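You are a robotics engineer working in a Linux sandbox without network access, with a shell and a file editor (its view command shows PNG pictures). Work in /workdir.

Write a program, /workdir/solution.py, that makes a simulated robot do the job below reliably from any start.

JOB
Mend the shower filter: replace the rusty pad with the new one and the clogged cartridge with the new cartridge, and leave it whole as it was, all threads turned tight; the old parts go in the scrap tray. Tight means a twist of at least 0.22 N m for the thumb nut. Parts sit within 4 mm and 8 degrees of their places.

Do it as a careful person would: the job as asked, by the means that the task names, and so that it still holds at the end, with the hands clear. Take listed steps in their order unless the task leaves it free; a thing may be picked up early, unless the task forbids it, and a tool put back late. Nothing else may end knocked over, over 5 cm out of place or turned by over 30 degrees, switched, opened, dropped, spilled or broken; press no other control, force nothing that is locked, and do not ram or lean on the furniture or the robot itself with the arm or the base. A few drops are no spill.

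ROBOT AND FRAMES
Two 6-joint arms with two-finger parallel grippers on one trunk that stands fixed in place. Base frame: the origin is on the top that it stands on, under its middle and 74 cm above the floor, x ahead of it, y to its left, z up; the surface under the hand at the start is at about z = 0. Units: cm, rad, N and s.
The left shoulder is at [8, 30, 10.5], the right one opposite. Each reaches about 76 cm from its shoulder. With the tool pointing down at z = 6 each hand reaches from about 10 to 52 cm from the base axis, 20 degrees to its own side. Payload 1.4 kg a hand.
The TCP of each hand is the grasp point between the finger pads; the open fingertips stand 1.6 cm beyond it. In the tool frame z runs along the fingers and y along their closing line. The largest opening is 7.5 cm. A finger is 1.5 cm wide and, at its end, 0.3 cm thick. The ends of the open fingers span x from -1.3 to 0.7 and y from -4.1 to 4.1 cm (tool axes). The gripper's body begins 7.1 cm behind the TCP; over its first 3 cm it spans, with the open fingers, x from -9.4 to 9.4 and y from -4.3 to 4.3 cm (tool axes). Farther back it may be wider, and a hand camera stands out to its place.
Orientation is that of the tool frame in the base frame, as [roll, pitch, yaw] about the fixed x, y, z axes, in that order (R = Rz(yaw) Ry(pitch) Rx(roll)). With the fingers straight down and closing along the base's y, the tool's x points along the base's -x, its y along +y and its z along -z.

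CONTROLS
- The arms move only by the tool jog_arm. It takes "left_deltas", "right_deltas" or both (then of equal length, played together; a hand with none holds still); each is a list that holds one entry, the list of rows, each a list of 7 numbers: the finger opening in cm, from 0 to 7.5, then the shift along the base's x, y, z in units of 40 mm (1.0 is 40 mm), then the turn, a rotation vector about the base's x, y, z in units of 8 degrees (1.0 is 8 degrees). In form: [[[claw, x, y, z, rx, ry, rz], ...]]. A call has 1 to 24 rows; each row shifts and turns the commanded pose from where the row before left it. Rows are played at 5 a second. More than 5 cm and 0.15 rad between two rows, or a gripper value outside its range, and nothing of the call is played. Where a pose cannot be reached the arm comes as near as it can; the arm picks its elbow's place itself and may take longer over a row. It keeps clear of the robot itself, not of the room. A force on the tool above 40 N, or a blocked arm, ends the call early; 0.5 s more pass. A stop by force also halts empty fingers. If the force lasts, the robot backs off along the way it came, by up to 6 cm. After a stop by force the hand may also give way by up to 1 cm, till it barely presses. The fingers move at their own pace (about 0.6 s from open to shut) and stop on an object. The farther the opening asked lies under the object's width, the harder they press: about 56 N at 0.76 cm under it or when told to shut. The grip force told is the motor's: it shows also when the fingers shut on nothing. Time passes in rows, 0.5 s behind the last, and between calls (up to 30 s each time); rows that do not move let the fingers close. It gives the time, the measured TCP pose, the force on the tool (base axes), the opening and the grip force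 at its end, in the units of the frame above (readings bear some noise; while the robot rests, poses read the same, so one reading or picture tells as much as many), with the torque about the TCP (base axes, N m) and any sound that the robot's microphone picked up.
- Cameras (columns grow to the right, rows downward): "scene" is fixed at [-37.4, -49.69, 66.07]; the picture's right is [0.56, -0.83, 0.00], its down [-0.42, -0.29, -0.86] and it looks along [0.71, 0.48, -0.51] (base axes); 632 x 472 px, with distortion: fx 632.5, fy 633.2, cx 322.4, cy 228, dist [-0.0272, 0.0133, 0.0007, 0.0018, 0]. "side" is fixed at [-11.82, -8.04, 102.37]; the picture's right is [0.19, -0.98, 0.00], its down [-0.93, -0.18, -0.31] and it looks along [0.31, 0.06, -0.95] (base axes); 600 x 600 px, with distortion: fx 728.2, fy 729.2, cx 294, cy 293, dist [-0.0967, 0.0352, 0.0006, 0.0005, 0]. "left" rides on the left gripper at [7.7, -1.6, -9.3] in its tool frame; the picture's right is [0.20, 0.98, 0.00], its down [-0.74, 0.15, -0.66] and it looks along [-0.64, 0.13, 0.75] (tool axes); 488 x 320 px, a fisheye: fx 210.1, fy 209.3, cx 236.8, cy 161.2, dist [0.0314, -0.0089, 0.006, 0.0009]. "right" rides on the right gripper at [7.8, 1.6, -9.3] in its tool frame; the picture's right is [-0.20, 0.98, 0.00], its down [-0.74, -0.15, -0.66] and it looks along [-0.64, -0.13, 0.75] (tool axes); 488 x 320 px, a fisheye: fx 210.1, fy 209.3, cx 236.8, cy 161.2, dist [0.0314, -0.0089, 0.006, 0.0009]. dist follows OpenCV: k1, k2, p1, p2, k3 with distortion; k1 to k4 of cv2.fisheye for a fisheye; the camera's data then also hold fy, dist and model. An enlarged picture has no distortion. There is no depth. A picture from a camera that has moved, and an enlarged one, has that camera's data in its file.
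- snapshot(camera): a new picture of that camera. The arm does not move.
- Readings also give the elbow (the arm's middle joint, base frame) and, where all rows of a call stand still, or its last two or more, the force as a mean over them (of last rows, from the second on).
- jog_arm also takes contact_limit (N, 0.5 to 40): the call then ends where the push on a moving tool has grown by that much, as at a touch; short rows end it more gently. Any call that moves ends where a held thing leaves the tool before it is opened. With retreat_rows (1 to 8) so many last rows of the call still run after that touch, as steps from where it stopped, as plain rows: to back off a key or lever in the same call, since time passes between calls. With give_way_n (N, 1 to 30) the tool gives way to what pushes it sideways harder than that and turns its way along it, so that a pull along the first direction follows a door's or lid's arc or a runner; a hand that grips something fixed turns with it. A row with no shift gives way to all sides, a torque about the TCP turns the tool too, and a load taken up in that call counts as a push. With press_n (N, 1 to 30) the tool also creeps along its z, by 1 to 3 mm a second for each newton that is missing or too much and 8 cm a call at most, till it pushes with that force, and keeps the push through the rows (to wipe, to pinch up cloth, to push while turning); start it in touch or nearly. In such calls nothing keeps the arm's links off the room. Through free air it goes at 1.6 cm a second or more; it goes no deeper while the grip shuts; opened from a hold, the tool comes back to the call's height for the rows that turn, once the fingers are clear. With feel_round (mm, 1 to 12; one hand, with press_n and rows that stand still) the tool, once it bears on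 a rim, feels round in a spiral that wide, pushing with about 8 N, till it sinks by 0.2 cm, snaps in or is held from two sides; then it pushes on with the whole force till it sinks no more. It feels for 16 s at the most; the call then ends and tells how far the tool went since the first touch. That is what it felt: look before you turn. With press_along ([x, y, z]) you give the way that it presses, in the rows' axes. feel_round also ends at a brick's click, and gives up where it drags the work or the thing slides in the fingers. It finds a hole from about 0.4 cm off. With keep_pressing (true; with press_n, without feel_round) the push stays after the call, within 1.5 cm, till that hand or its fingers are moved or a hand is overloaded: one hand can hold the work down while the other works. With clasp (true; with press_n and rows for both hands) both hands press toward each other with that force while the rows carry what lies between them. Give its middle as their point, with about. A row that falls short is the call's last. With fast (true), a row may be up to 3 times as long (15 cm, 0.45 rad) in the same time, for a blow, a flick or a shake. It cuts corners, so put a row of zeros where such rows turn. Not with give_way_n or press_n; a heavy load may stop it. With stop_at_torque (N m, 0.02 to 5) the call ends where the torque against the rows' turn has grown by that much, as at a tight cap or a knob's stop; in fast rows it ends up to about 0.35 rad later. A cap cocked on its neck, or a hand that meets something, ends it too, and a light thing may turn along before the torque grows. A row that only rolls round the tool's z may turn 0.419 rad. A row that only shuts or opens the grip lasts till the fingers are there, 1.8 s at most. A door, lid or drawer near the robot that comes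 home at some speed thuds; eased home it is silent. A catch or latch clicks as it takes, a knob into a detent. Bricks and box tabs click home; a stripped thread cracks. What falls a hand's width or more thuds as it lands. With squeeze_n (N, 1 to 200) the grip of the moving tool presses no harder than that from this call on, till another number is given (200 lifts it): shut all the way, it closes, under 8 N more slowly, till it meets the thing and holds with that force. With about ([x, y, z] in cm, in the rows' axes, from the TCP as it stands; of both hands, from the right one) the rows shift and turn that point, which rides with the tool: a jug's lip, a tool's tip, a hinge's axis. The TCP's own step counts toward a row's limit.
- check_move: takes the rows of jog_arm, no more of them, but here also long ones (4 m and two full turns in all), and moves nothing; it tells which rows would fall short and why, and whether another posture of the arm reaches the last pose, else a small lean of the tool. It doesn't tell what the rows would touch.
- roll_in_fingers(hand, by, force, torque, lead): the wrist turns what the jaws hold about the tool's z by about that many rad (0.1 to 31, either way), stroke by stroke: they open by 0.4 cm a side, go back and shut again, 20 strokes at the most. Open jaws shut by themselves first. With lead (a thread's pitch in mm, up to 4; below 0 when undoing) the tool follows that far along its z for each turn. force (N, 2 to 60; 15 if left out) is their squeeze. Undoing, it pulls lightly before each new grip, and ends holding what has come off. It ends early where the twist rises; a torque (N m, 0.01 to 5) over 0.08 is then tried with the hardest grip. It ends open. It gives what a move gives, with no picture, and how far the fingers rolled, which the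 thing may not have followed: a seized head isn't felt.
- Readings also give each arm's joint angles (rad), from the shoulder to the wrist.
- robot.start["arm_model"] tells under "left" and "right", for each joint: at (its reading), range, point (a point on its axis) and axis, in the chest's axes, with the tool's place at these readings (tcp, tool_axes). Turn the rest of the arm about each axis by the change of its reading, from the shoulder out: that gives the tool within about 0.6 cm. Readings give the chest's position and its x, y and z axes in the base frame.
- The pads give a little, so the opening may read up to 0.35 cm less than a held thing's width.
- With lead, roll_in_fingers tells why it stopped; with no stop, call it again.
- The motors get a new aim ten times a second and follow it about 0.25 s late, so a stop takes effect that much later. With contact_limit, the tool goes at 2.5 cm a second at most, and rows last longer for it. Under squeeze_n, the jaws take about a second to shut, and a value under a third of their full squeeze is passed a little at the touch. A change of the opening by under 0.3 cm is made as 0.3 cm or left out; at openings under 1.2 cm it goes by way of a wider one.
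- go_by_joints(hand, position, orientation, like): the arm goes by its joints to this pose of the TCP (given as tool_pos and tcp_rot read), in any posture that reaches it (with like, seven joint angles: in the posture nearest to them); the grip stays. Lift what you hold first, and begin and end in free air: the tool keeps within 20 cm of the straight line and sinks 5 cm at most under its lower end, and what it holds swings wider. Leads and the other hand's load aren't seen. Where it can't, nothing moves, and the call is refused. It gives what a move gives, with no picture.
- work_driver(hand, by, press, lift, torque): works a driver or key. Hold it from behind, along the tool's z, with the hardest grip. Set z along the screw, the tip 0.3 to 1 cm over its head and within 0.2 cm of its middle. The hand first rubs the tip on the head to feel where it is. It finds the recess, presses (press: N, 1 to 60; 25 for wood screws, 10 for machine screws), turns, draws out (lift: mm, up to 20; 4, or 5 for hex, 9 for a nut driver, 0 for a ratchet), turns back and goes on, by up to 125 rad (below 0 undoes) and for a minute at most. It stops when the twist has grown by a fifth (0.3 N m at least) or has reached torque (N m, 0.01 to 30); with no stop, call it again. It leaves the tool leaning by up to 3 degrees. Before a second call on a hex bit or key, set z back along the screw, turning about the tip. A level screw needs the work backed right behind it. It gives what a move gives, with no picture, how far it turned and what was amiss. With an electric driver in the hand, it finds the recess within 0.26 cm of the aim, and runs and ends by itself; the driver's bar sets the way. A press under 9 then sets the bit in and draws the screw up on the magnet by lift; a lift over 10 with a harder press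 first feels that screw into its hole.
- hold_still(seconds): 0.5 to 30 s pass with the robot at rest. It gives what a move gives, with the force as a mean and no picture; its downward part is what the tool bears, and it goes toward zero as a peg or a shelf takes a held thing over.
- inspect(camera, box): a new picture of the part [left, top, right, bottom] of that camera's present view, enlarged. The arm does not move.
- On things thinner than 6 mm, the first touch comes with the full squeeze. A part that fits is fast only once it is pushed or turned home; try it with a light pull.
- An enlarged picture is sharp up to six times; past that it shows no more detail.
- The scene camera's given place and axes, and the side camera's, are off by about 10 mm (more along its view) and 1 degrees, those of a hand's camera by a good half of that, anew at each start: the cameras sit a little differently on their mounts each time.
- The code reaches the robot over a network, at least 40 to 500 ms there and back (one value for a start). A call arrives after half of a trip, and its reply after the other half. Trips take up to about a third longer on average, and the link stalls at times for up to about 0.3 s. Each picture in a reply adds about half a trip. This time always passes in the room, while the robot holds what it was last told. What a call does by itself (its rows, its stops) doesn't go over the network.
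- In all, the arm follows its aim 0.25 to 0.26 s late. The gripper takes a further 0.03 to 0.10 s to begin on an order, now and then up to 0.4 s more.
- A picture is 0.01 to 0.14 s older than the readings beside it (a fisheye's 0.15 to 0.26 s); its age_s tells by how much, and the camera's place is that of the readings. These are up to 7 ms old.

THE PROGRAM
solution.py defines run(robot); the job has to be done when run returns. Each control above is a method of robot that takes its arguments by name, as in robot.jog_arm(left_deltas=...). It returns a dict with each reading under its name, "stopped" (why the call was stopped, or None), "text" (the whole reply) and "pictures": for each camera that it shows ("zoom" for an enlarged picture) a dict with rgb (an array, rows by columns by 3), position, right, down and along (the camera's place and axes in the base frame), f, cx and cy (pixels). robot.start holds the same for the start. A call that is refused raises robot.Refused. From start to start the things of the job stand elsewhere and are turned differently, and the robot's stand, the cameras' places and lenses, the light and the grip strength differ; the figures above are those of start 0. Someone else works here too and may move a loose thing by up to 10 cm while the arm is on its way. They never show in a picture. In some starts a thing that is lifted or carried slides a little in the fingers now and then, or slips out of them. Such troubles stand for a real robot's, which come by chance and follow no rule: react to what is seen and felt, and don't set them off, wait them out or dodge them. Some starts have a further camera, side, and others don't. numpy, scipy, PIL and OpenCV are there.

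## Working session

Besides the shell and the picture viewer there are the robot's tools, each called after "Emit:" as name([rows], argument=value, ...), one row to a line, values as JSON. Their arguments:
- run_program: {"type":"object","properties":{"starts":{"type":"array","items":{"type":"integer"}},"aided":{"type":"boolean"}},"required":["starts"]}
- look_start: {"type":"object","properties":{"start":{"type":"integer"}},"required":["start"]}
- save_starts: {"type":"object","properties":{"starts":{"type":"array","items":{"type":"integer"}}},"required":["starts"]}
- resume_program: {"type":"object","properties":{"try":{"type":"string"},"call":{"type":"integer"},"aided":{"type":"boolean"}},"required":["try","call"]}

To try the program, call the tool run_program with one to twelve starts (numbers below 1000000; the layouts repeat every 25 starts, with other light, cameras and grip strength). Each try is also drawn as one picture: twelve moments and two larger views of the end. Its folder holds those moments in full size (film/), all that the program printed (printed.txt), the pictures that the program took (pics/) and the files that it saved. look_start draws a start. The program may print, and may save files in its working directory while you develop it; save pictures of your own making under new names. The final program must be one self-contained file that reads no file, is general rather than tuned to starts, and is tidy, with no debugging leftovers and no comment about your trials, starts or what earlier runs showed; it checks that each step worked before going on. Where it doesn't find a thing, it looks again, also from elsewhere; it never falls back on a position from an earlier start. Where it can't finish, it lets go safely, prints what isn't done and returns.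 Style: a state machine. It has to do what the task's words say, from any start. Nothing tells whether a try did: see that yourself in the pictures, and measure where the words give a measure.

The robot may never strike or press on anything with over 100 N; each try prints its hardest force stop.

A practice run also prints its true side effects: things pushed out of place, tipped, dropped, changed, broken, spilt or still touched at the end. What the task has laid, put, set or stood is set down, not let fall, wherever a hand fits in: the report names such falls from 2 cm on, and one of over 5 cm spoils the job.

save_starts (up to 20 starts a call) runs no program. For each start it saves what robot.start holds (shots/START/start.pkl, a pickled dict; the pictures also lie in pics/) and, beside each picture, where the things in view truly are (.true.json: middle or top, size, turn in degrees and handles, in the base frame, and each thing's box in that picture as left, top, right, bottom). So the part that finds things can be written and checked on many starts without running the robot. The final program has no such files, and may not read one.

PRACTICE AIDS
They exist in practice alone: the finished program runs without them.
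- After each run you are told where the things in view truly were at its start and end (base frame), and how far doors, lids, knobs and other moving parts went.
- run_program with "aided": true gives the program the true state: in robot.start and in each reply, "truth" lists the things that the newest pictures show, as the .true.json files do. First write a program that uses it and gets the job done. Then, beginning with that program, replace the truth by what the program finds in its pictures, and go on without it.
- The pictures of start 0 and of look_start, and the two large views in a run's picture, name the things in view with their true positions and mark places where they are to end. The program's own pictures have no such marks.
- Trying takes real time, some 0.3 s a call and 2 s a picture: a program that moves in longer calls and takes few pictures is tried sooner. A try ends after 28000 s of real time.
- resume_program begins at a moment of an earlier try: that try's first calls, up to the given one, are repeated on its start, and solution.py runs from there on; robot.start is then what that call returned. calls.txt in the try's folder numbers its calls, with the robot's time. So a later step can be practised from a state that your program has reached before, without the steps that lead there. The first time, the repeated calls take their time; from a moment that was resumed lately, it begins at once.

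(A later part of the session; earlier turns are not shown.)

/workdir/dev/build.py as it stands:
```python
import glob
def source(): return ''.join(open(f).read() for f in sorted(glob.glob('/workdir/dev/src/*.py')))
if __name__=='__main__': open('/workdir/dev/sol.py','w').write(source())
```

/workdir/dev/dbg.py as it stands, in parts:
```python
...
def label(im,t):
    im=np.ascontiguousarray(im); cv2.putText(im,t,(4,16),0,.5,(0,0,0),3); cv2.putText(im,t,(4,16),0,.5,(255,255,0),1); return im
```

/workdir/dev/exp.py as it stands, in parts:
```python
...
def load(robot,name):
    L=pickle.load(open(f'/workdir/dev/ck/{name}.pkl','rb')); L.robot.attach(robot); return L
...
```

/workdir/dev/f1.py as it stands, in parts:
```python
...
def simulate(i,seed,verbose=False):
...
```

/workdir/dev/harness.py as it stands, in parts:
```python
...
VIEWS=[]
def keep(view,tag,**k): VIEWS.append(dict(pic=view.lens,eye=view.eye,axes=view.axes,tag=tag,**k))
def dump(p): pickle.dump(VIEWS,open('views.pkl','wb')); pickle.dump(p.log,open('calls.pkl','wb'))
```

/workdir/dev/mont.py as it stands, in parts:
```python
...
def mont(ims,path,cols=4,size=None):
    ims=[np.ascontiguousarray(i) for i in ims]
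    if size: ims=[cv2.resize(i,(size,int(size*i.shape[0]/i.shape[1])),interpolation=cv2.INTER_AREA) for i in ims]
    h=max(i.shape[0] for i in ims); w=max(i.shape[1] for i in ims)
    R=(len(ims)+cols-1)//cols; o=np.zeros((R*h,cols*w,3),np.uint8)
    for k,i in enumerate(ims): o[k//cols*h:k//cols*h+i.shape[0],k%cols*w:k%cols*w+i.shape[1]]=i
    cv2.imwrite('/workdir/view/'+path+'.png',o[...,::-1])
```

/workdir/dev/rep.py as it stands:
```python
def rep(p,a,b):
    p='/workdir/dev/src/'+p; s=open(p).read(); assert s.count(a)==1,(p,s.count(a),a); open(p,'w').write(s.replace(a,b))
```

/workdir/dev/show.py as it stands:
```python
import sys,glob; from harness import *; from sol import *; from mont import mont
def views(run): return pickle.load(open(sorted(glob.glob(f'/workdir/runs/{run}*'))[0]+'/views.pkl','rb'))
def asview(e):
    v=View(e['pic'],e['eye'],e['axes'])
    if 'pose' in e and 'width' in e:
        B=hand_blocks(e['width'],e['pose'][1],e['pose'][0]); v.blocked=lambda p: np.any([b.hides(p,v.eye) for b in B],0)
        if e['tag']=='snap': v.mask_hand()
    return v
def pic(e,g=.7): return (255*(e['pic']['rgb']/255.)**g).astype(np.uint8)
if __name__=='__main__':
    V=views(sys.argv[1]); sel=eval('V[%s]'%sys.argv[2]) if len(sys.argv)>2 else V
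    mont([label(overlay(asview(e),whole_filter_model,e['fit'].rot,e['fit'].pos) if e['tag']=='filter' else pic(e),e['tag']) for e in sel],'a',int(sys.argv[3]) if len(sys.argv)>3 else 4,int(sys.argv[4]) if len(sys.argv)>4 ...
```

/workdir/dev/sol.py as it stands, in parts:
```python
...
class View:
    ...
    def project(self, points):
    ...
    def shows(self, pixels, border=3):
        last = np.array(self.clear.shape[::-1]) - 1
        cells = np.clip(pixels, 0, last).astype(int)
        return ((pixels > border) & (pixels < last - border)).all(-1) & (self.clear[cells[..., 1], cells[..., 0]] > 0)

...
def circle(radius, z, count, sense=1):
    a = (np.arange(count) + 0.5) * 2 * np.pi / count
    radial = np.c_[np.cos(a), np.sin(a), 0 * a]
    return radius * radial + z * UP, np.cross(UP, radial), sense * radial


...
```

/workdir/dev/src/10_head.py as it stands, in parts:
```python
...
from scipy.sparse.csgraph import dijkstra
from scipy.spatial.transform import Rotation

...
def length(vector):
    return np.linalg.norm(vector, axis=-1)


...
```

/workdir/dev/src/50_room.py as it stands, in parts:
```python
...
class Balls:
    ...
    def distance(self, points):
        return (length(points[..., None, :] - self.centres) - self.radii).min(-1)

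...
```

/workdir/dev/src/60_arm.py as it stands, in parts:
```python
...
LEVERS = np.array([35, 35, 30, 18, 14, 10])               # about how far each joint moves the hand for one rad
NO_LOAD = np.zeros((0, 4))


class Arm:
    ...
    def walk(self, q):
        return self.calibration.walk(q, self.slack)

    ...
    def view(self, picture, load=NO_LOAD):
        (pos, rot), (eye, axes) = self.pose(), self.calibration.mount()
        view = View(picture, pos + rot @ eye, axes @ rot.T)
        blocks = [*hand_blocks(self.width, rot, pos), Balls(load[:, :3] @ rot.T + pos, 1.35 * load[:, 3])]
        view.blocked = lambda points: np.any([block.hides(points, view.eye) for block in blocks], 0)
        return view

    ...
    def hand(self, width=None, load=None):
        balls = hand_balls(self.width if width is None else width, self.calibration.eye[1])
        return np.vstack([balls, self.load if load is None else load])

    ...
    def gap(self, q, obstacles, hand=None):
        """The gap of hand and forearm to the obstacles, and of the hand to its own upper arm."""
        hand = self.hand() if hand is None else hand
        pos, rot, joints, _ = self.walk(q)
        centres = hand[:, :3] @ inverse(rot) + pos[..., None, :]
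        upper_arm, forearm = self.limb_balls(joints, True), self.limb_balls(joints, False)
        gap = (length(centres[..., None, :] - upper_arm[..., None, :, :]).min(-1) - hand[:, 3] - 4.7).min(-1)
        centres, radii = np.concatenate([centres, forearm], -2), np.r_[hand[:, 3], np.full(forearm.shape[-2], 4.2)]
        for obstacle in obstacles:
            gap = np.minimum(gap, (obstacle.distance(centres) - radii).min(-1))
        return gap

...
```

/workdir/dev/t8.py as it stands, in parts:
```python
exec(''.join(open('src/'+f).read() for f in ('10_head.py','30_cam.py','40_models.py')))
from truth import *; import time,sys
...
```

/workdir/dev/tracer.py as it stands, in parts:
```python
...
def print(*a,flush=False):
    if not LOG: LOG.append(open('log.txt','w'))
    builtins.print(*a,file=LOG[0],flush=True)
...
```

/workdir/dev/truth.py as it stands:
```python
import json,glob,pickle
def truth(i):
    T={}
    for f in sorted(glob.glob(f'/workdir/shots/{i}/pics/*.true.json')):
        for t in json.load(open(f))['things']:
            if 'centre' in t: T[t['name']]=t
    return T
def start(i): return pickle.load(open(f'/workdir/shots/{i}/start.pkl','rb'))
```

Emit:
run_program(starts=[200,201,202,204,205,206,207,208,209,210,211,212], aided=true)

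```text
start 200: the program did not end by itself; ended at 892 s after 480 calls; force stops 0; side effects: sf old pad was dropped, not set down; picture: runs/039_start200/film.png
truly, at the start (base frame, cm): new pad middle [16.3, -15.0, 1.0], turned -114.0 degrees; new cartridge middle [31.5, -27.7, 3.0], turned -142.0 degrees; spreader disc middle [23.5, -5.0, 12.6], turned -90.0 degrees; filter bell middle [23.5, -5.0, 9.1], turned -90.0 degrees; sealing ring middle [23.5, -5.0, 14.6], turned -90.0 degrees; thumb nut middle [23.5, -5.0, 16.0], turned -90.0 degrees; rusty pad middle [23.5, -5.0, 5.0], turned -90.0 degrees; clogged cartridge middle [23.5, -5.0, 9.0], turned -90.0 degrees; scrap tray top [26.6, 14.3, 0.4], turned -93.0 degrees; scrap tray middle [26.6, 14.3, 1.5], turned -93.0 degrees; leaflet middle [49.4, 1.1, 13.3], turned -93.0 degrees
truly, at the end (base frame, cm): new pad middle [16.3, -15.0, 1.0], turned -114.0 degrees; new cartridge middle [31.5, -27.7, 3.0], turned -142.0 degrees; spreader disc middle [44.7, -31.8, 0.6], turned -122.0 degrees; filter bell middle [32.5, -10.6, 5.1], turned -99.0 degrees; sealing ring middle [33.3, 31.3, 0.5], turned -22.0 degrees; thumb nut middle [23.9, -39.2, 0.9], turned 118.0 degrees; rusty pad middle [32.6, -12.2, 11.2], turned -118.0 degrees; clogged cartridge middle [25.4, 12.1, 3.4], turned -37.0 degrees; scrap tray top [26.6, 14.3, 0.4], turned -93.0 degrees; scrap tray middle [26.6, 14.3, 1.5], turned -93.0 degrees
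DROPPED filter bell from [ 35. -15.  15.]
!! 245 set_down: dropped
DROPPED clogged cartridge from [28.  3.  9.]
!! 303 set_down: dropped
DROPPED rusty pad from [ 34. -16.  17.]
!! 376 set_down: dropped
!! 447 review: not to be seen: rusty pad

start 201: the program did not end by itself; ended at 106 s after 65 calls; force stops 0; side effects: none; picture: runs/039_start201/film.png
truly, at the start (base frame, cm): new pad middle [38.8, -12.2, 1.0], turned -55.0 degrees; new cartridge middle [35.5, -29.9, 3.0], turned 179.0 degrees; spreader disc middle [28.5, -15.0, 12.6], turned -90.0 degrees; filter bell middle [28.5, -15.0, 9.1], turned -90.0 degrees; sealing ring middle [28.5, -15.0, 14.6], turned -90.0 degrees; thumb nut middle [28.5, -15.0, 16.0], turned -90.0 degrees; rusty pad middle [28.5, -15.0, 5.0], turned -90.0 degrees; clogged cartridge middle [28.5, -15.0, 9.0], turned -90.0 degrees; scrap tray top [27.9, 14.4, 0.4], turned -75.0 degrees; scrap tray middle [27.9, 14.4, 1.5], turned -75.0 degrees; leaflet middle [58.5, -5.7, 13.3], turned -78.0 degrees
truly, at the end (base frame, cm): new pad middle [38.8, -12.2, 1.0], turned -55.0 degrees; new cartridge middle [35.5, -29.9, 3.0], turned 179.0 degrees; spreader disc middle [28.5, -15.0, 12.6], turned -90.0 degrees; filter bell middle [28.5, -15.0, 9.1], turned -90.0 degrees; sealing ring middle [28.5, -15.0, 14.6], turned -90.0 degrees; thumb nut middle [28.5, -15.0, 16.0], turned -90.0 degrees; rusty pad middle [28.5, -15.0, 5.0], turned -90.0 degrees; clogged cartridge middle [28.5, -15.0, 9.0], turned -90.0 degrees; scrap tray top [27.9, 14.4, 0.4], turned -75.0 degrees; leaflet middle [58.5, -5.7, 13.3], turned -78.0 degrees; scrap tray middle [27.9, 14.4, 1.5], turned -75.0 degrees

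start 202: the program did not end by itself; ended at 609 s after 342 calls; force stops 0; side effects: none; picture: runs/039_start202/film.png
truly, at the start (base frame, cm): new pad middle [36.0, -1.6, 1.0], turned -17.0 degrees; new cartridge middle [23.3, -2.0, 3.0], turned 151.0 degrees; spreader disc middle [28.5, 10.0, 12.6], turned -90.0 degrees; filter bell middle [28.5, 10.0, 9.1], turned -90.0 degrees; sealing ring middle [28.5, 10.0, 14.6], turned -90.0 degrees; thumb nut middle [28.5, 10.0, 16.0], turned -90.0 degrees; rusty pad middle [28.5, 10.0, 5.0], turned -90.0 degrees; clogged cartridge middle [28.5, 10.0, 9.0], turned -90.0 degrees; scrap tray top [24.5, 36.6, 0.4], turned -63.0 degrees; scrap tray middle [24.5, 36.6, 1.5], turned -63.0 degrees; leaflet middle [60.2, 12.4, 13.3], turned -97.0 degrees
truly, at the end (base frame, cm): new pad middle [36.0, -1.6, 1.0], turned -17.0 degrees; new cartridge middle [23.3, -2.0, 3.0], turned 151.0 degrees; spreader disc middle [36.8, 14.0, 0.6], turned -54.0 degrees; filter bell middle [31.4, -17.8, 5.1], turned -123.0 degrees; sealing ring middle [13.7, 7.1, 0.5], turned -163.0 degrees; thumb nut middle [42.2, 13.7, 0.9], turned -69.0 degrees; rusty pad middle [28.5, 10.0, 5.0], turned -90.0 degrees; clogged cartridge middle [27.5, 38.1, 3.4], turned -29.0 degrees; scrap tray top [24.5, 36.6, 0.4], turned -63.0 degrees; scrap tray middle [24.5, 36.6, 1.5], turned -63.0 degrees; leaflet middle [60.2, 12.4, 13.3], turned -97.0 degrees
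DROPPED spreader disc from [36. 15. 13.]
!! 292 set_down: dropped

start 204: the program ran to its end; ended at 1226 s after 800 calls; force stops 0; side effects: sf nut is still touched; picture: runs/039_start204/film.png
truly, at the start (base frame, cm): new pad middle [28.2, -0.9, 1.0], turned -112.0 degrees; new cartridge middle [33.3, -19.7, 3.0], turned -127.0 degrees; spreader disc middle [28.5, 10.0, 12.6], turned -90.0 degrees; filter bell middle [28.5, 10.0, 9.1], turned -90.0 degrees; sealing ring middle [28.5, 10.0, 14.6], turned -90.0 degrees; thumb nut middle [28.5, 10.0, 16.0], turned -90.0 degrees; rusty pad middle [28.5, 10.0, 5.0], turned -90.0 degrees; clogged cartridge middle [28.5, 10.0, 9.0], turned -90.0 degrees; scrap tray top [31.2, 29.5, 0.4], turned -109.0 degrees; scrap tray middle [31.2, 29.5, 1.5], turned -109.0 degrees; leaflet middle [56.6, 4.7, 13.3], turned -90.0 degrees
truly, at the end (base frame, cm): new pad middle [28.5, 10.1, 5.0], turned 103.0 degrees; new cartridge middle [28.4, 10.0, 9.0], turned -85.0 degrees; spreader disc middle [28.5, 10.0, 12.6], turned -137.0 degrees; filter bell middle [28.4, 10.1, 9.1], turned 157.0 degrees; sealing ring middle [28.5, 9.9, 14.7], turned -88.0 degrees; thumb nut middle [28.5, 10.0, 16.7], turned -41.0 degrees; rusty pad middle [28.2, 30.6, 1.4], turned -81.0 degrees; clogged cartridge middle [34.1, 28.6, 3.4], turned -65.0 degrees; scrap tray top [31.2, 29.5, 0.4], turned -109.0 degrees; scrap tray middle [31.2, 29.5, 1.5], turned -109.0 degrees; leaflet middle [56.6, 4.7, 13.3], turned -90.0 degrees
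DROPPED filter bell from [20. -6.  8.]
!! 243 set_down: dropped
DROPPED spreader disc from [21.  3. 10.]
!! 422 set_down: dropped
DROPPED rusty pad from [38. 38.  8.]
!! 528 set_down: dropped
!! 662 take: the spreader disc is not where it was
end: calls 800 t 1226.3 real 1187 cpu 90 setbacks 4

start 205: the program ran to its end; ended at 1081 s after 690 calls; force stops 0; side effects: none; picture: runs/039_start205/film.png
truly, at the start (base frame, cm): new pad middle [26.6, -38.6, 1.0], turned 78.0 degrees; new cartridge middle [40.0, -14.6, 3.0], turned 151.0 degrees; spreader disc middle [28.5, -15.0, 12.6], turned -90.0 degrees; filter bell middle [28.5, -15.0, 9.1], turned -90.0 degrees; sealing ring middle [28.5, -15.0, 14.6], turned -90.0 degrees; thumb nut middle [28.5, -15.0, 16.0], turned -90.0 degrees; rusty pad middle [28.5, -15.0, 5.0], turned -90.0 degrees; clogged cartridge middle [28.5, -15.0, 9.0], turned -90.0 degrees; scrap tray top [20.7, 12.9, 0.4], turned -123.0 degrees; leaflet middle [57.2, -14.8, 13.3], turned -94.0 degrees; scrap tray middle [20.7, 12.9, 1.5], turned -123.0 degrees
truly, at the end (base frame, cm): 
!! 49 survey: not to be seen: leaflet
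DROPPED sealing ring from [ 26. -12.  17.]
!! 217 set_down: dropped
DROPPED clogged cartridge from [30. -8. 16.]
!! 307 set_down: dropped
DROPPED new cartridge from [ 33. -10.  13.]
!! 519 thread: dropped
!! 666 choose: neither hand gets the sealing ring to the rod
!! 670 choose: neither hand gets the sealing ring to the rod
!! 674 choose: neither hand gets the sealing ring to the rod
!! 678 choose: neither hand gets the sealing ring to the rod
!! 682 choose: neither hand gets the sealing ring to the rod
!! 686 choose: neither hand gets the sealing ring to the rod
!! 690 choose: neither hand gets the sealing ring to the rod
end: calls 690 t 1080.3 real 1017 cpu 66 setbacks 11

start 206: the program ran to its end; ended at 976 s after 608 calls; force stops 0; side effects: sf nut is still touched; picture: runs/039_start206/film.png
truly, at the start (base frame, cm): new pad middle [33.2, -8.4, 1.0], turned -90.0 degrees; new cartridge middle [33.6, -33.7, 3.0], turned -109.0 degrees; spreader disc middle [23.5, -5.0, 12.6], turned -90.0 degrees; filter bell middle [23.5, -5.0, 9.1], turned -90.0 degrees; sealing ring middle [23.5, -5.0, 14.6], turned -90.0 degrees; thumb nut middle [23.5, -5.0, 16.0], turned -90.0 degrees; rusty pad middle [23.5, -5.0, 5.0], turned -90.0 degrees; clogged cartridge middle [23.5, -5.0, 9.0], turned -90.0 degrees; scrap tray top [26.1, 12.8, 0.4], turned -113.0 degrees; scrap tray middle [26.1, 12.8, 1.5], turned -113.0 degrees; leaflet middle [52.7, -3.8, 13.3], turned -98.0 degrees
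truly, at the end (base frame, cm): new pad middle [23.5, -4.9, 5.0], turned 20.0 degrees; new cartridge middle [23.5, -4.9, 9.0], turned -46.0 degrees; spreader disc middle [23.5, -4.9, 12.6], turned -105.0 degrees; filter bell middle [23.5, -4.9, 9.1], turned -94.0 degrees; sealing ring middle [23.5, -5.0, 14.7], turned -135.0 degrees; thumb nut middle [23.5, -5.0, 16.7], turned -48.0 degrees; rusty pad middle [23.6, 13.7, 1.4], turned -100.0 degrees; clogged cartridge middle [29.1, 11.3, 3.4], turned -51.0 degrees; scrap tray top [26.1, 12.8, 0.4], turned -113.0 degrees; scrap tray middle [26.1, 12.8, 1.5], turned -113.0 degrees; leaflet middle [52.7, -3.8, 13.3], turned -98.0 degrees
DROPPED sealing ring from [ 28. -19.   8.]
!! 191 set_down: dropped
DROPPED new pad from [31. -7. 13.]
!! 360 thread: dropped
DROPPED new pad from [33. -6.  8.]
!! 401 thread: dropped
end: calls 608 t 976.0 real 894 cpu 43 setbacks 3

start 207: the program did not end by itself; ended at 580 s after 301 calls; force stops 0; side effects: none; picture: runs/039_start207/film.png
truly, at the start (base frame, cm): new pad middle [29.8, -38.5, 1.0], turned 122.0 degrees; new cartridge middle [31.5, -4.1, 3.0], turned -160.0 degrees; spreader disc middle [28.5, -15.0, 12.6], turned -90.0 degrees; filter bell middle [28.5, -15.0, 9.1], turned -90.0 degrees; sealing ring middle [28.5, -15.0, 14.6], turned -90.0 degrees; thumb nut middle [28.5, -15.0, 16.0], turned -90.0 degrees; rusty pad middle [28.5, -15.0, 5.0], turned -90.0 degrees; clogged cartridge middle [28.5, -15.0, 9.0], turned -90.0 degrees; scrap tray top [20.5, 12.6, 0.4], turned -63.0 degrees; leaflet middle [55.2, -14.8, 13.3], turned -87.0 degrees; scrap tray middle [20.5, 12.6, 1.5], turned -63.0 degrees
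truly, at the end (base frame, cm): new pad middle [29.8, -38.5, 1.0], turned 122.0 degrees; new cartridge middle [31.5, -4.1, 3.0], turned -160.0 degrees; spreader disc middle [15.6, -6.9, 0.6], turned -9.0 degrees; filter bell middle [40.0, -16.8, 2.9], turned -123.0 degrees; sealing ring middle [13.3, -14.3, 0.5], turned -62.0 degrees; thumb nut middle [37.2, -25.9, 0.9], turned -72.0 degrees; rusty pad middle [28.5, -15.0, 5.0], turned -90.0 degrees; clogged cartridge middle [22.1, 10.3, 3.4], turned -9.0 degrees; scrap tray top [20.5, 12.6, 0.4], turned -63.0 degrees; scrap tray middle [20.5, 12.6, 1.5], turned -63.0 degrees; leaflet middle [55.2, -14.8, 13.3], turned -87.0 degrees
DROPPED thumb nut from [ 36. -30.   6.]
!! 165 set_down: dropped
DROPPED sealing ring from [ 20. -14.  16.]
!! 184 set_down: dropped
DROPPED filter bell from [ 40. -10.   7.]
!! 214 set_down: dropped

start 208: the program ran to its end; ended at 1467 s after 774 calls; force stops 0; side effects: sf old core was dropped, not set down; picture: runs/039_start208/film.png
truly, at the start (base frame, cm): new pad middle [39.0, -9.0, 1.0], turned -39.0 degrees; new cartridge middle [18.2, 1.5, 3.0], turned -145.0 degrees; spreader disc middle [28.5, 10.0, 12.6], turned -90.0 degrees; filter bell middle [28.5, 10.0, 9.1], turned -90.0 degrees; sealing ring middle [28.5, 10.0, 14.6], turned -90.0 degrees; thumb nut middle [28.5, 10.0, 16.0], turned -90.0 degrees; rusty pad middle [28.5, 10.0, 5.0], turned -90.0 degrees; clogged cartridge middle [28.5, 10.0, 9.0], turned -90.0 degrees; scrap tray top [27.9, 38.1, 0.4], turned -113.0 degrees; scrap tray middle [27.9, 38.1, 1.5], turned -113.0 degrees; leaflet middle [58.6, 18.0, 13.3], turned -90.0 degrees
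truly, at the end (base frame, cm): new pad middle [39.0, -9.0, 1.0], turned -39.0 degrees; new cartridge middle [18.2, 1.5, 3.0], turned -145.0 degrees; spreader disc middle [23.1, 19.4, 0.6], turned -15.0 degrees; filter bell middle [24.9, -17.2, 5.1], turned -117.0 degrees; sealing ring middle [39.2, 3.4, 0.5], turned -27.0 degrees; thumb nut middle [39.2, 27.4, 0.9], turned 115.0 degrees; rusty pad middle [28.5, 10.0, 5.0], turned -90.0 degrees; clogged cartridge middle [36.3, 6.5, 2.2], turned -137.0 degrees; scrap tray top [27.9, 38.1, 0.4], turned -113.0 degrees; scrap tray middle [27.9, 38.1, 1.5], turned -113.0 degrees; leaflet middle [58.6, 18.0, 13.3], turned -90.0 degrees
DROPPED spreader disc from [23. 22.  6.]
!! 244 set_down: dropped
DROPPED clogged cartridge from [33. 27. 13.]
!! 283 set_down: dropped
!! 334 review: not to be seen: clogged cartridge
!! 387 find: not to be seen: clogged cartridge
!! 443 find: not to be seen: clogged cartridge
!! 496 find: not to be seen: clogged cartridge
!! 549 find: not to be seen: clogged cartridge
!! 606 find: not to be seen: clogged cartridge
!! 663 find: not to be seen: clogged cartridge
!! 719 find: not to be seen: clogged cartridge
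!! 774 find: not to be seen: clogged cartridge
end: calls 774 t 1464.5 real 1428 cpu 299 setbacks 11

start 209: the program ran to its end; ended at 965 s after 583 calls; force stops 0; side effects: none; picture: runs/039_start209/film.png
truly, at the start (base frame, cm): new pad middle [35.1, -27.5, 1.0], turned 91.0 degrees; new cartridge middle [24.1, -13.2, 3.0], turned -97.0 degrees; spreader disc middle [23.5, 5.0, 12.6], turned -90.0 degrees; filter bell middle [23.5, 5.0, 9.1], turned -90.0 degrees; sealing ring middle [23.5, 5.0, 14.6], turned -90.0 degrees; thumb nut middle [23.5, 5.0, 16.0], turned -90.0 degrees; rusty pad middle [23.5, 5.0, 5.0], turned -90.0 degrees; clogged cartridge middle [23.5, 5.0, 9.0], turned -90.0 degrees; scrap tray top [30.3, 38.8, 0.4], turned -81.0 degrees; scrap tray middle [30.3, 38.8, 1.5], turned -81.0 degrees; leaflet middle [49.1, 1.3, 13.3], turned -84.0 degrees
truly, at the end (base frame, cm): new pad middle [35.1, -27.5, 1.0], turned 91.0 degrees; new cartridge middle [24.1, -13.2, 3.0], turned -97.0 degrees; spreader disc middle [43.7, -35.6, 0.6], turned -163.0 degrees; filter bell middle [26.0, -42.0, 5.1], turned 142.0 degrees; thumb nut middle [22.1, 21.6, 0.9], turned 1.0 degrees; rusty pad middle [23.5, 5.0, 5.0], turned -90.0 degrees; clogged cartridge middle [32.7, 28.8, 2.1], turned -96.0 degrees; scrap tray top [30.3, 38.9, 0.4], turned -81.0 degrees; scrap tray middle [30.3, 38.9, 1.5], turned -81.0 degrees; leaflet middle [49.5, 1.3, 13.3], turned -85.0 degrees
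DROPPED clogged cartridge from [30. 12. 13.]
!! 295 set_down: dropped
!! 352 review: not to be seen: clogged cartridge
!! 407 find: not to be seen: clogged cartridge
DROPPED clogged cartridge from [13. 12.  6.]
!! 473 set_down: dropped
DROPPED clogged cartridge from [24. 16.  6.]
!! 511 set_down: dropped
!! 547 choose: neither hand gets the clogged cartridge to the tray
!! 564 choose: neither hand gets the clogged cartridge to the tray
!! 571 choose: neither hand gets the clogged cartridge to the tray
!! 577 choose: neither hand gets the clogged cartridge to the tray
!! 580 choose: neither hand gets the clogged cartridge to the tray
!! 583 choose: neither hand gets the clogged cartridge to the tray
end: calls 583 t 964.7 real 916 cpu 126 setbacks 11

start 210: the program ran to its end; ended at 1322 s after 859 calls; force stops 0; side effects: sf old core is still touched; picture: runs/039_start210/film.png
truly, at the start (base frame, cm): new pad middle [27.4, -35.9, 1.0], turned 90.0 degrees; new cartridge middle [21.4, -18.3, 3.0], turned 70.0 degrees; spreader disc middle [18.5, 0.0, 12.6], turned -90.0 degrees; filter bell middle [18.5, 0.0, 9.1], turned -90.0 degrees; sealing ring middle [18.5, 0.0, 14.6], turned -90.0 degrees; thumb nut middle [18.5, 0.0, 16.0], turned -90.0 degrees; rusty pad middle [18.5, 0.0, 5.0], turned -90.0 degrees; clogged cartridge middle [18.5, 0.0, 9.0], turned -90.0 degrees; scrap tray top [22.9, 34.9, 0.4], turned -95.0 degrees; scrap tray middle [22.9, 34.9, 1.5], turned -95.0 degrees; leaflet middle [43.6, -11.5, 13.3], turned -89.0 degrees
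truly, at the end (base frame, cm): new pad middle [27.4, -35.9, 1.0], turned 90.0 degrees; new cartridge middle [21.4, -18.8, 3.0], turned 71.0 degrees; spreader disc middle [44.1, 42.4, 0.6], turned 81.0 degrees; filter bell middle [43.6, 24.6, 5.1], turned -169.0 degrees; sealing ring middle [26.0, 10.8, 0.5], turned -82.0 degrees; thumb nut middle [23.0, 17.8, 0.9], turned 64.0 degrees; clogged cartridge middle [43.6, -42.2, 7.8], turned -65.0 degrees; scrap tray top [22.9, 34.9, 0.4], turned -95.0 degrees; scrap tray middle [22.9, 34.9, 1.5], turned -95.0 degrees; leaflet middle [43.6, -11.5, 13.3], turned -89.0 degrees
DROPPED filter bell from [25.  2. 17.]
!! 287 set_down: dropped
DROPPED clogged cartridge from [29. 10. 13.]
!! 491 set_down: dropped
!! 543 review: not to be seen: clogged cartridge
!! 597 find: not to be seen: clogged cartridge
!! 666 set_down: the right arm finds no free way
DROPPED clogged cartridge from [ 43. -42.   1.]
!! 677 set_down: dropped
!! 723 set_down: the right arm finds no free way
!! 757 set_down: the right arm finds no free way
!! 791 set_down: the right arm finds no free way
!! 826 set_down: the right arm finds no free way
!! 859 set_down: the right arm finds no free way
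end: calls 859 t 1321.6 real 1254 cpu 160 setbacks 11

start 211: the program did not end by itself; ended at 700 s after 384 calls; force stops 0; side effects: none; picture: runs/039_start211/film.png
truly, at the start (base frame, cm): new pad middle [40.5, -23.2, 1.0], turned -153.0 degrees; new cartridge middle [17.5, -18.9, 3.0], turned 75.0 degrees; spreader disc middle [28.5, -10.0, 12.6], turned -90.0 degrees; filter bell middle [28.5, -10.0, 9.1], turned -90.0 degrees; sealing ring middle [28.5, -10.0, 14.6], turned -90.0 degrees; thumb nut middle [28.5, -10.0, 16.0], turned -90.0 degrees; rusty pad middle [28.5, -10.0, 5.0], turned -90.0 degrees; clogged cartridge middle [28.5, -10.0, 9.0], turned -90.0 degrees; scrap tray top [19.3, 12.6, 0.4], turned -94.0 degrees; scrap tray middle [19.3, 12.6, 1.5], turned -94.0 degrees; leaflet middle [58.7, 1.3, 13.3], turned -79.0 degrees
truly, at the end (base frame, cm): new pad middle [41.0, -23.8, 1.0], turned -160.0 degrees; new cartridge middle [17.5, -18.9, 3.0], turned 75.0 degrees; spreader disc middle [28.5, -9.9, 12.6], turned -88.0 degrees; filter bell middle [28.2, -38.3, 5.1], turned -110.0 degrees; sealing ring middle [39.9, -6.0, 0.5], turned 30.0 degrees; thumb nut middle [45.6, -44.0, 0.9], turned 161.0 degrees; rusty pad middle [28.5, -9.9, 5.0], turned -88.0 degrees; clogged cartridge middle [28.5, -9.9, 9.0], turned -88.0 degrees; scrap tray top [19.3, 12.6, 0.4], turned -94.0 degrees; scrap tray middle [19.3, 12.6, 1.5], turned -94.0 degrees
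DROPPED thumb nut from [16. -3.  4.]
!! 183 set_down: dropped
!! 205 set_down: the right arm finds no free way
!! 239 lift: the right hand has lost its load
!! 257 set_down: the right hand has lost its load
DROPPED filter bell from [ 30. -21.  16.]
!! 288 set_down: dropped

start 212: the program did not end by itself; ended at 663 s after 383 calls; force stops 0; side effects: none; picture: runs/039_start212/film.png
truly, at the start (base frame, cm): new pad middle [11.8, 15.7, 1.0], turned 85.0 degrees; new cartridge middle [22.3, -9.9, 3.0], turned -97.0 degrees; spreader disc middle [23.5, 10.0, 12.6], turned -90.0 degrees; filter bell middle [23.5, 10.0, 9.1], turned -90.0 degrees; sealing ring middle [23.5, 10.0, 14.6], turned -90.0 degrees; thumb nut middle [23.5, 10.0, 16.0], turned -90.0 degrees; rusty pad middle [23.5, 10.0, 5.0], turned -90.0 degrees; clogged cartridge middle [23.5, 10.0, 9.0], turned -90.0 degrees; scrap tray top [24.9, 38.1, 0.4], turned -82.0 degrees; scrap tray middle [24.9, 38.1, 1.5], turned -82.0 degrees; leaflet middle [54.6, 11.9, 13.3], turned -70.0 degrees
truly, at the end (base frame, cm): new pad middle [11.8, 15.7, 1.0], turned 85.0 degrees; new cartridge middle [18.9, -15.9, 3.0], turned -114.0 degrees; spreader disc middle [18.9, -3.3, 0.6], turned -107.0 degrees; filter bell middle [36.3, -10.0, 5.1], turned 83.0 degrees; sealing ring middle [32.6, 21.1, 0.5], turned -61.0 degrees; thumb nut middle [36.2, 7.1, 0.9], turned -65.0 degrees; rusty pad middle [23.5, 10.0, 5.0], turned -90.0 degrees; clogged cartridge middle [24.4, 41.2, 3.4], turned -122.0 degrees; scrap tray top [24.9, 38.1, 0.4], turned -82.0 degrees; scrap tray middle [24.9, 38.1, 1.5], turned -82.0 degrees; leaflet middle [54.6, 11.9, 13.3], turned -70.0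 degrees
DROPPED filter bell from [35. -3. 11.]
!! 230 set_down: dropped
DROPPED clogged cartridge from [30. 20. 16.]
!! 326 set_down: dropped
```

```bash
cd /workdir/runs; free -m; dmesg 2>/dev/null | grep -i -E 'oom|killed' | tail -5; for s in 200 201 202 207 211 212; do echo == $s; tail -2 039_start$s/log.txt | cut -c1-150; tail -2 039_start$s/printed.txt | cut -c1-200; done; ulimit -a | grep -E 'memory|cpu'
```

```text
               total        used        free      shared  buff/cache   available
Mem:            3984         348        3231          13         631        3636
Swap:              0           0           0
== 200
   square leaflet_model v173 0.34/44 None [(0.27, 44), (0.34, 44), (0.29, 45), (0.27, 48)]  | true [49.4  1.1 13.3] tilt 0
   look r rusty pad  v174 0.20/71 NONE  | true [ 32.6 -12.2  11.2] tilt 0 err [  0.38 -14.53 -10.38]
!! 376 set_down: dropped
!! 447 review: not to be seen: rusty pad
== 201
   snap r (39,37,17,69,-33) v37
   square tray_model v38 1.00/48 [29.38 14.72 -1.34] [(1.0, 48), (0.69, 48), (0.28, 46), (1.0, 48)]  | true [27.9 14.4  1.5] tilt 0
== 202
   touch True base [28.4  38.3   0.59] F [-0.2 -0.8 -1.9] w 4.28
   look l clogged cartridge  v76 0.88/93 at [28.39 38.29  0.55] moved [-0.01 -0.   -0.04]  | true [27.5 38.1  3.4] tilt 0 err [0.89 0.19 0.15]
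DROPPED spreader disc from [36. 15. 13.]
!! 292 set_down: dropped
== 207
   touch True base [21.59 10.33  0.82] F [-0.2 -0.7 -0.6] w 4.35
   look r clogged cartridge  v98 0.84/91 at [21.55 10.29  0.71] moved [-0.04 -0.04 -0.11]  | true [22.1 10.3  3.4] tilt 0 err [-0.55 -0.01  0.31]
DROPPED filter bell from [ 40. -10.   7.]
!! 214 set_down: dropped
== 211
   look r filter bell  v147 0.82/66 at [ 26.21 -38.55  -0.28] moved [ 0.36  0.39 -0.28]  | true [ 28.2 -38.3   5.1] tilt 0 err [-1.99 -0.25 -0.28]
   look r filter bell p180 v148 0.57/56 at [ 25.96 -38.79  -0.38] moved [ 0.11  0.15 -0.38]  | true [ 28.2 -38.3   5.1] tilt 0 err [-2.24 -0.49 -0.38]
DROPPED filter bell from [ 30. -21.  16.]
!! 288 set_down: dropped
== 212
   touch True base [24.8  40.98  0.65] F [ 0.3 -0.1 -1. ] w 4.33
   look l clogged cartridge  v103 0.88/94 at [24.72 41.07  0.46] moved [-0.08  0.09 -0.19]  | true [24.4 41.2  3.4] tilt 180 err [ 0.32 -0.13  0.06]
DROPPED clogged cartridge from [30. 20. 16.]
!! 326 set_down: dropped
max locked memory           (kbytes, -l) 8192
max memory size             (kbytes, -m) unlimited
cpu time                   (seconds, -t) unlimited
virtual memory              (kbytes, -v) unlimited
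```

```bash
cd /workdir/dev; cat > f7.py <<'E'
from f1 import *
import resource; t=time.time(); simulate(1,0); simulate(2,0); print('peak MB',resource.getrusage(0).ru_maxrss/1024,'%.1f s'%(time.time()-t))
E
python3 f7.py; python3 - <<'E'
from rep import rep
rep('50_room.py','''        return (length(points[..., None, :] - self.centres) - self.radii).min(-1)''','''        return (cdist(points.reshape(-1, 3), self.centres) - self.radii).min(1).reshape(points.shape[:-1])''')
rep('10_head.py','from scipy.spatial.transform','from scipy.spatial.distance import cdist\nfrom scipy.spatial.transform')
rep('60_arm.py','''        hand = self.hand() if hand is None else hand
        pos, rot, joints, _ = self.walk(q)
''','''        hand = self.hand() if hand is None else hand
        if q.size > 6 * BATCH:
            batches = np.array_split(q.reshape(-1, 6), q.size // (6 * BATCH) + 1)
            return np.concatenate([self.gap(batch, obstacles, hand) for batch in batches]).reshape(q.shape[:-1])
        pos, rot, joints, _ = self.walk(q)
''')
rep('60_arm.py','NO_LOAD = np.zeros((0, 4))\n','NO_LOAD = np.zeros((0, 4))\nBATCH = 400                                               # postures that are tested at once\n')
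s=open('harness.py').read()
s=s.replace("def keep(view,tag,**k): VIEWS.append(dict(pic=view.lens,eye=view.eye,axes=view.axes,tag=tag,**k))","""def keep(view,tag,**k):
    pic=dict(view.lens); pic['rgb']=cv2.imencode('.jpg',pic['rgb'],[cv2.IMWRITE_JPEG_QUALITY,98,cv2.IMWRITE_JPEG_SAMPLING_FACTOR,0x111111])[1]
    with open('views.pks','ab') as f: pickle.dump(dict(pic=pic,eye=view.eye,axes=view.axes,tag=tag,**k),f)
    VIEWS.append(0)""").replace("pickle.dump(VIEWS,open('views.pkl','wb')); ","")
open('harness.py','w').write(s)
s=open('show.py').read()
s=s.replace("def views(run): return pickle.load(open(sorted(glob.glob(f'/workdir/runs/{run}*'))[0]+'/views.pkl','rb'))","""class Lazy(list):
    def __getitem__(s,i):
        if isinstance(i,slice): return [s[j] for j in range(len(s))[i]]
        e=dict(list.__getitem__(s,i)); e['pic']=dict(e['pic'],rgb=cv2.imdecode(e['pic']['rgb'],1)); return e
def views(run):
    d=sorted(glob.glob(f'/workdir/runs/{run}*'))[0]
    if os.path.exists(d+'/views.pkl'): return pickle.load(open(d+'/views.pkl','rb'))
    f=open(d+'/views.pks','rb'); L=Lazy()
    try:
        while True: L.append(pickle.load(f))
    except Exception: return L""")
open('show.py','w').write(s)
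E
python3 build.py; python3 f7.py; cd ../runs; for s in 208 209 210; do echo == $s; grep -v -E 'TEXT|square' 039_start$s/log.txt | awk '/DROPPED clogged/{f=1} f' | head -14 | cut -c1-150; done
```

```text
peak MB 598.296875 25.6 s
peak MB 107.01953125 16.5 s
== 208
DROPPED clogged cartridge from [33. 27. 13.]
!! 283 set_down: dropped
[283 t559 real522 cpu28] recover
[284 t560 real522 cpu28] review
   snap l (-6,26,15,23,-0) v68
   snap l (-56,27,21,49,-31) v69
   snap l (-33,31,18,47,-22) v70
   snap r (45,43,16,17,-38) v71
   snap r (74,44,16,13,-36) v72
   snap r (60,45,21,10,-32) v73
   snap r (34,17,22,0,-18) v74
   look r clogged cartridge p90 v76 0.23/96 NONE  | true [36.3  6.5  2.2] tilt 90 err [-15.61   1.34  -0.27]
   look r clogged cartridge p90 v77 0.11/93 NONE  | true [36.3  6.5  2.2] tilt 90 err [-13.22  -1.75   0.02]
   look r clogged cartridge p90 v78 0.20/97 NONE  | true [36.3  6.5  2.2] tilt 90 err [-18.46   1.9   -0.  ]
== 209
DROPPED clogged cartridge from [30. 12. 13.]
!! 295 set_down: dropped
[295 t530 real477 cpu23] recover
[296 t531 real478 cpu23] review
   snap l (-37,26,16,-25,-13) v55
   snap l (11,27,19,-61,-16) v56
   snap l (-10,16,19,-42,-23) v57
   snap r (38,27,20,2,-20) v58
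   look r clogged cartridge p90 v59 0.13/93 NONE  | true [26.3 18.1  2.1] tilt 90 err [ 0.24 10.43  0.29]
   look r clogged cartridge p90 v60 0.12/92 NONE  | true [26.3 18.1  2.1] tilt 90 err [ 2.63 10.24  0.25]
   look r clogged cartridge p90 v61 0.16/95 NONE  | true [26.3 18.1  2.1] tilt 90 err [-2.8 -2.1  0. ]
   snap r (73,34,17,-10,-32) v62
   snap r (51,42,15,21,-17) v63
   look r clogged cartridge p90 v64 0.15/94 NONE  | true [26.3 18.1  2.1] tilt 90 err [-3.2  -0.66 -0.18]
== 210
DROPPED clogged cartridge from [29. 10. 13.]
!! 491 set_down: dropped
[491 t790 real720 cpu50] recover
[492 t792 real720 cpu50] review
   snap l (-53,27,14,36,-13) v130
   snap l (-4,28,18,-63,-17) v131
   look l clogged cartridge p90 v132 0.15/94 NONE  | true [11.2 15.1  2.2] tilt 90 err [  9.44 -11.79  -0.19]
   snap l (-17,16,15,-61,-32) v133
   snap r (28,34,20,38,-31) v134
   snap r (72,33,22,17,-21) v135
   snap r (52,40,16,69,-21) v136
   snap r (35,17,22,0,-19) v137
   look r clogged cartridge p90 v139 0.12/80 NONE  | true [11.2 15.1  2.2] tilt 90 err [10.73  7.64 -0.15]
   snap r (71,17,22,-1,-17) v140
```

```bash
cd /workdir/dev; cat > g3.py <<'E'
from t1 import *
def cases(run,name,last=False):
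    V=views(run); out=[]
    for i,e in enumerate(V):
        if e['tag']!='snap': continue
        t=e['truth'].get(name)
        if t and 60<t['tilt']<120:
            v=asview(e); c=np.array(t['centre'],float); px=v.project(c)
            if v.shows(px,10): out.append((run,i,e,c,t))
    return out
if __name__=='__main__':
    C=[]
    for r in ('039_start208','039_start209','039_start210'):
        c=cases(r,'clogged cartridge'); print(r,len(c),[x[1] for x in c][:12]); C+=c[:14]
    pickle.dump(C,open('/tmp/lyingcart.pkl','wb')); ims=[]
    for r,i,e,c,t in C[:3]+C[14:17]+C[28:31]:
        im=pic(e); px=asview(e).project(c).astype(int); cv2.circle(im,tuple(map(int,px)),35,(255,0,0),1); ims.append(label(im,'%s %d'%(r[-3:],i)))
    mont(ims,'a',3)
E
python3 g3.py
```

```text
039_start208 109 [68, 69, 70, 71, 83, 85, 89, 92, 95, 97, 101, 104]
039_start209 46 [55, 56, 57, 58, 62, 63, 65, 69, 76, 81, 86, 89]
039_start210 15 [131, 133, 134, 135, 137, 151, 162, 174, 176, 177, 192, 203]
```

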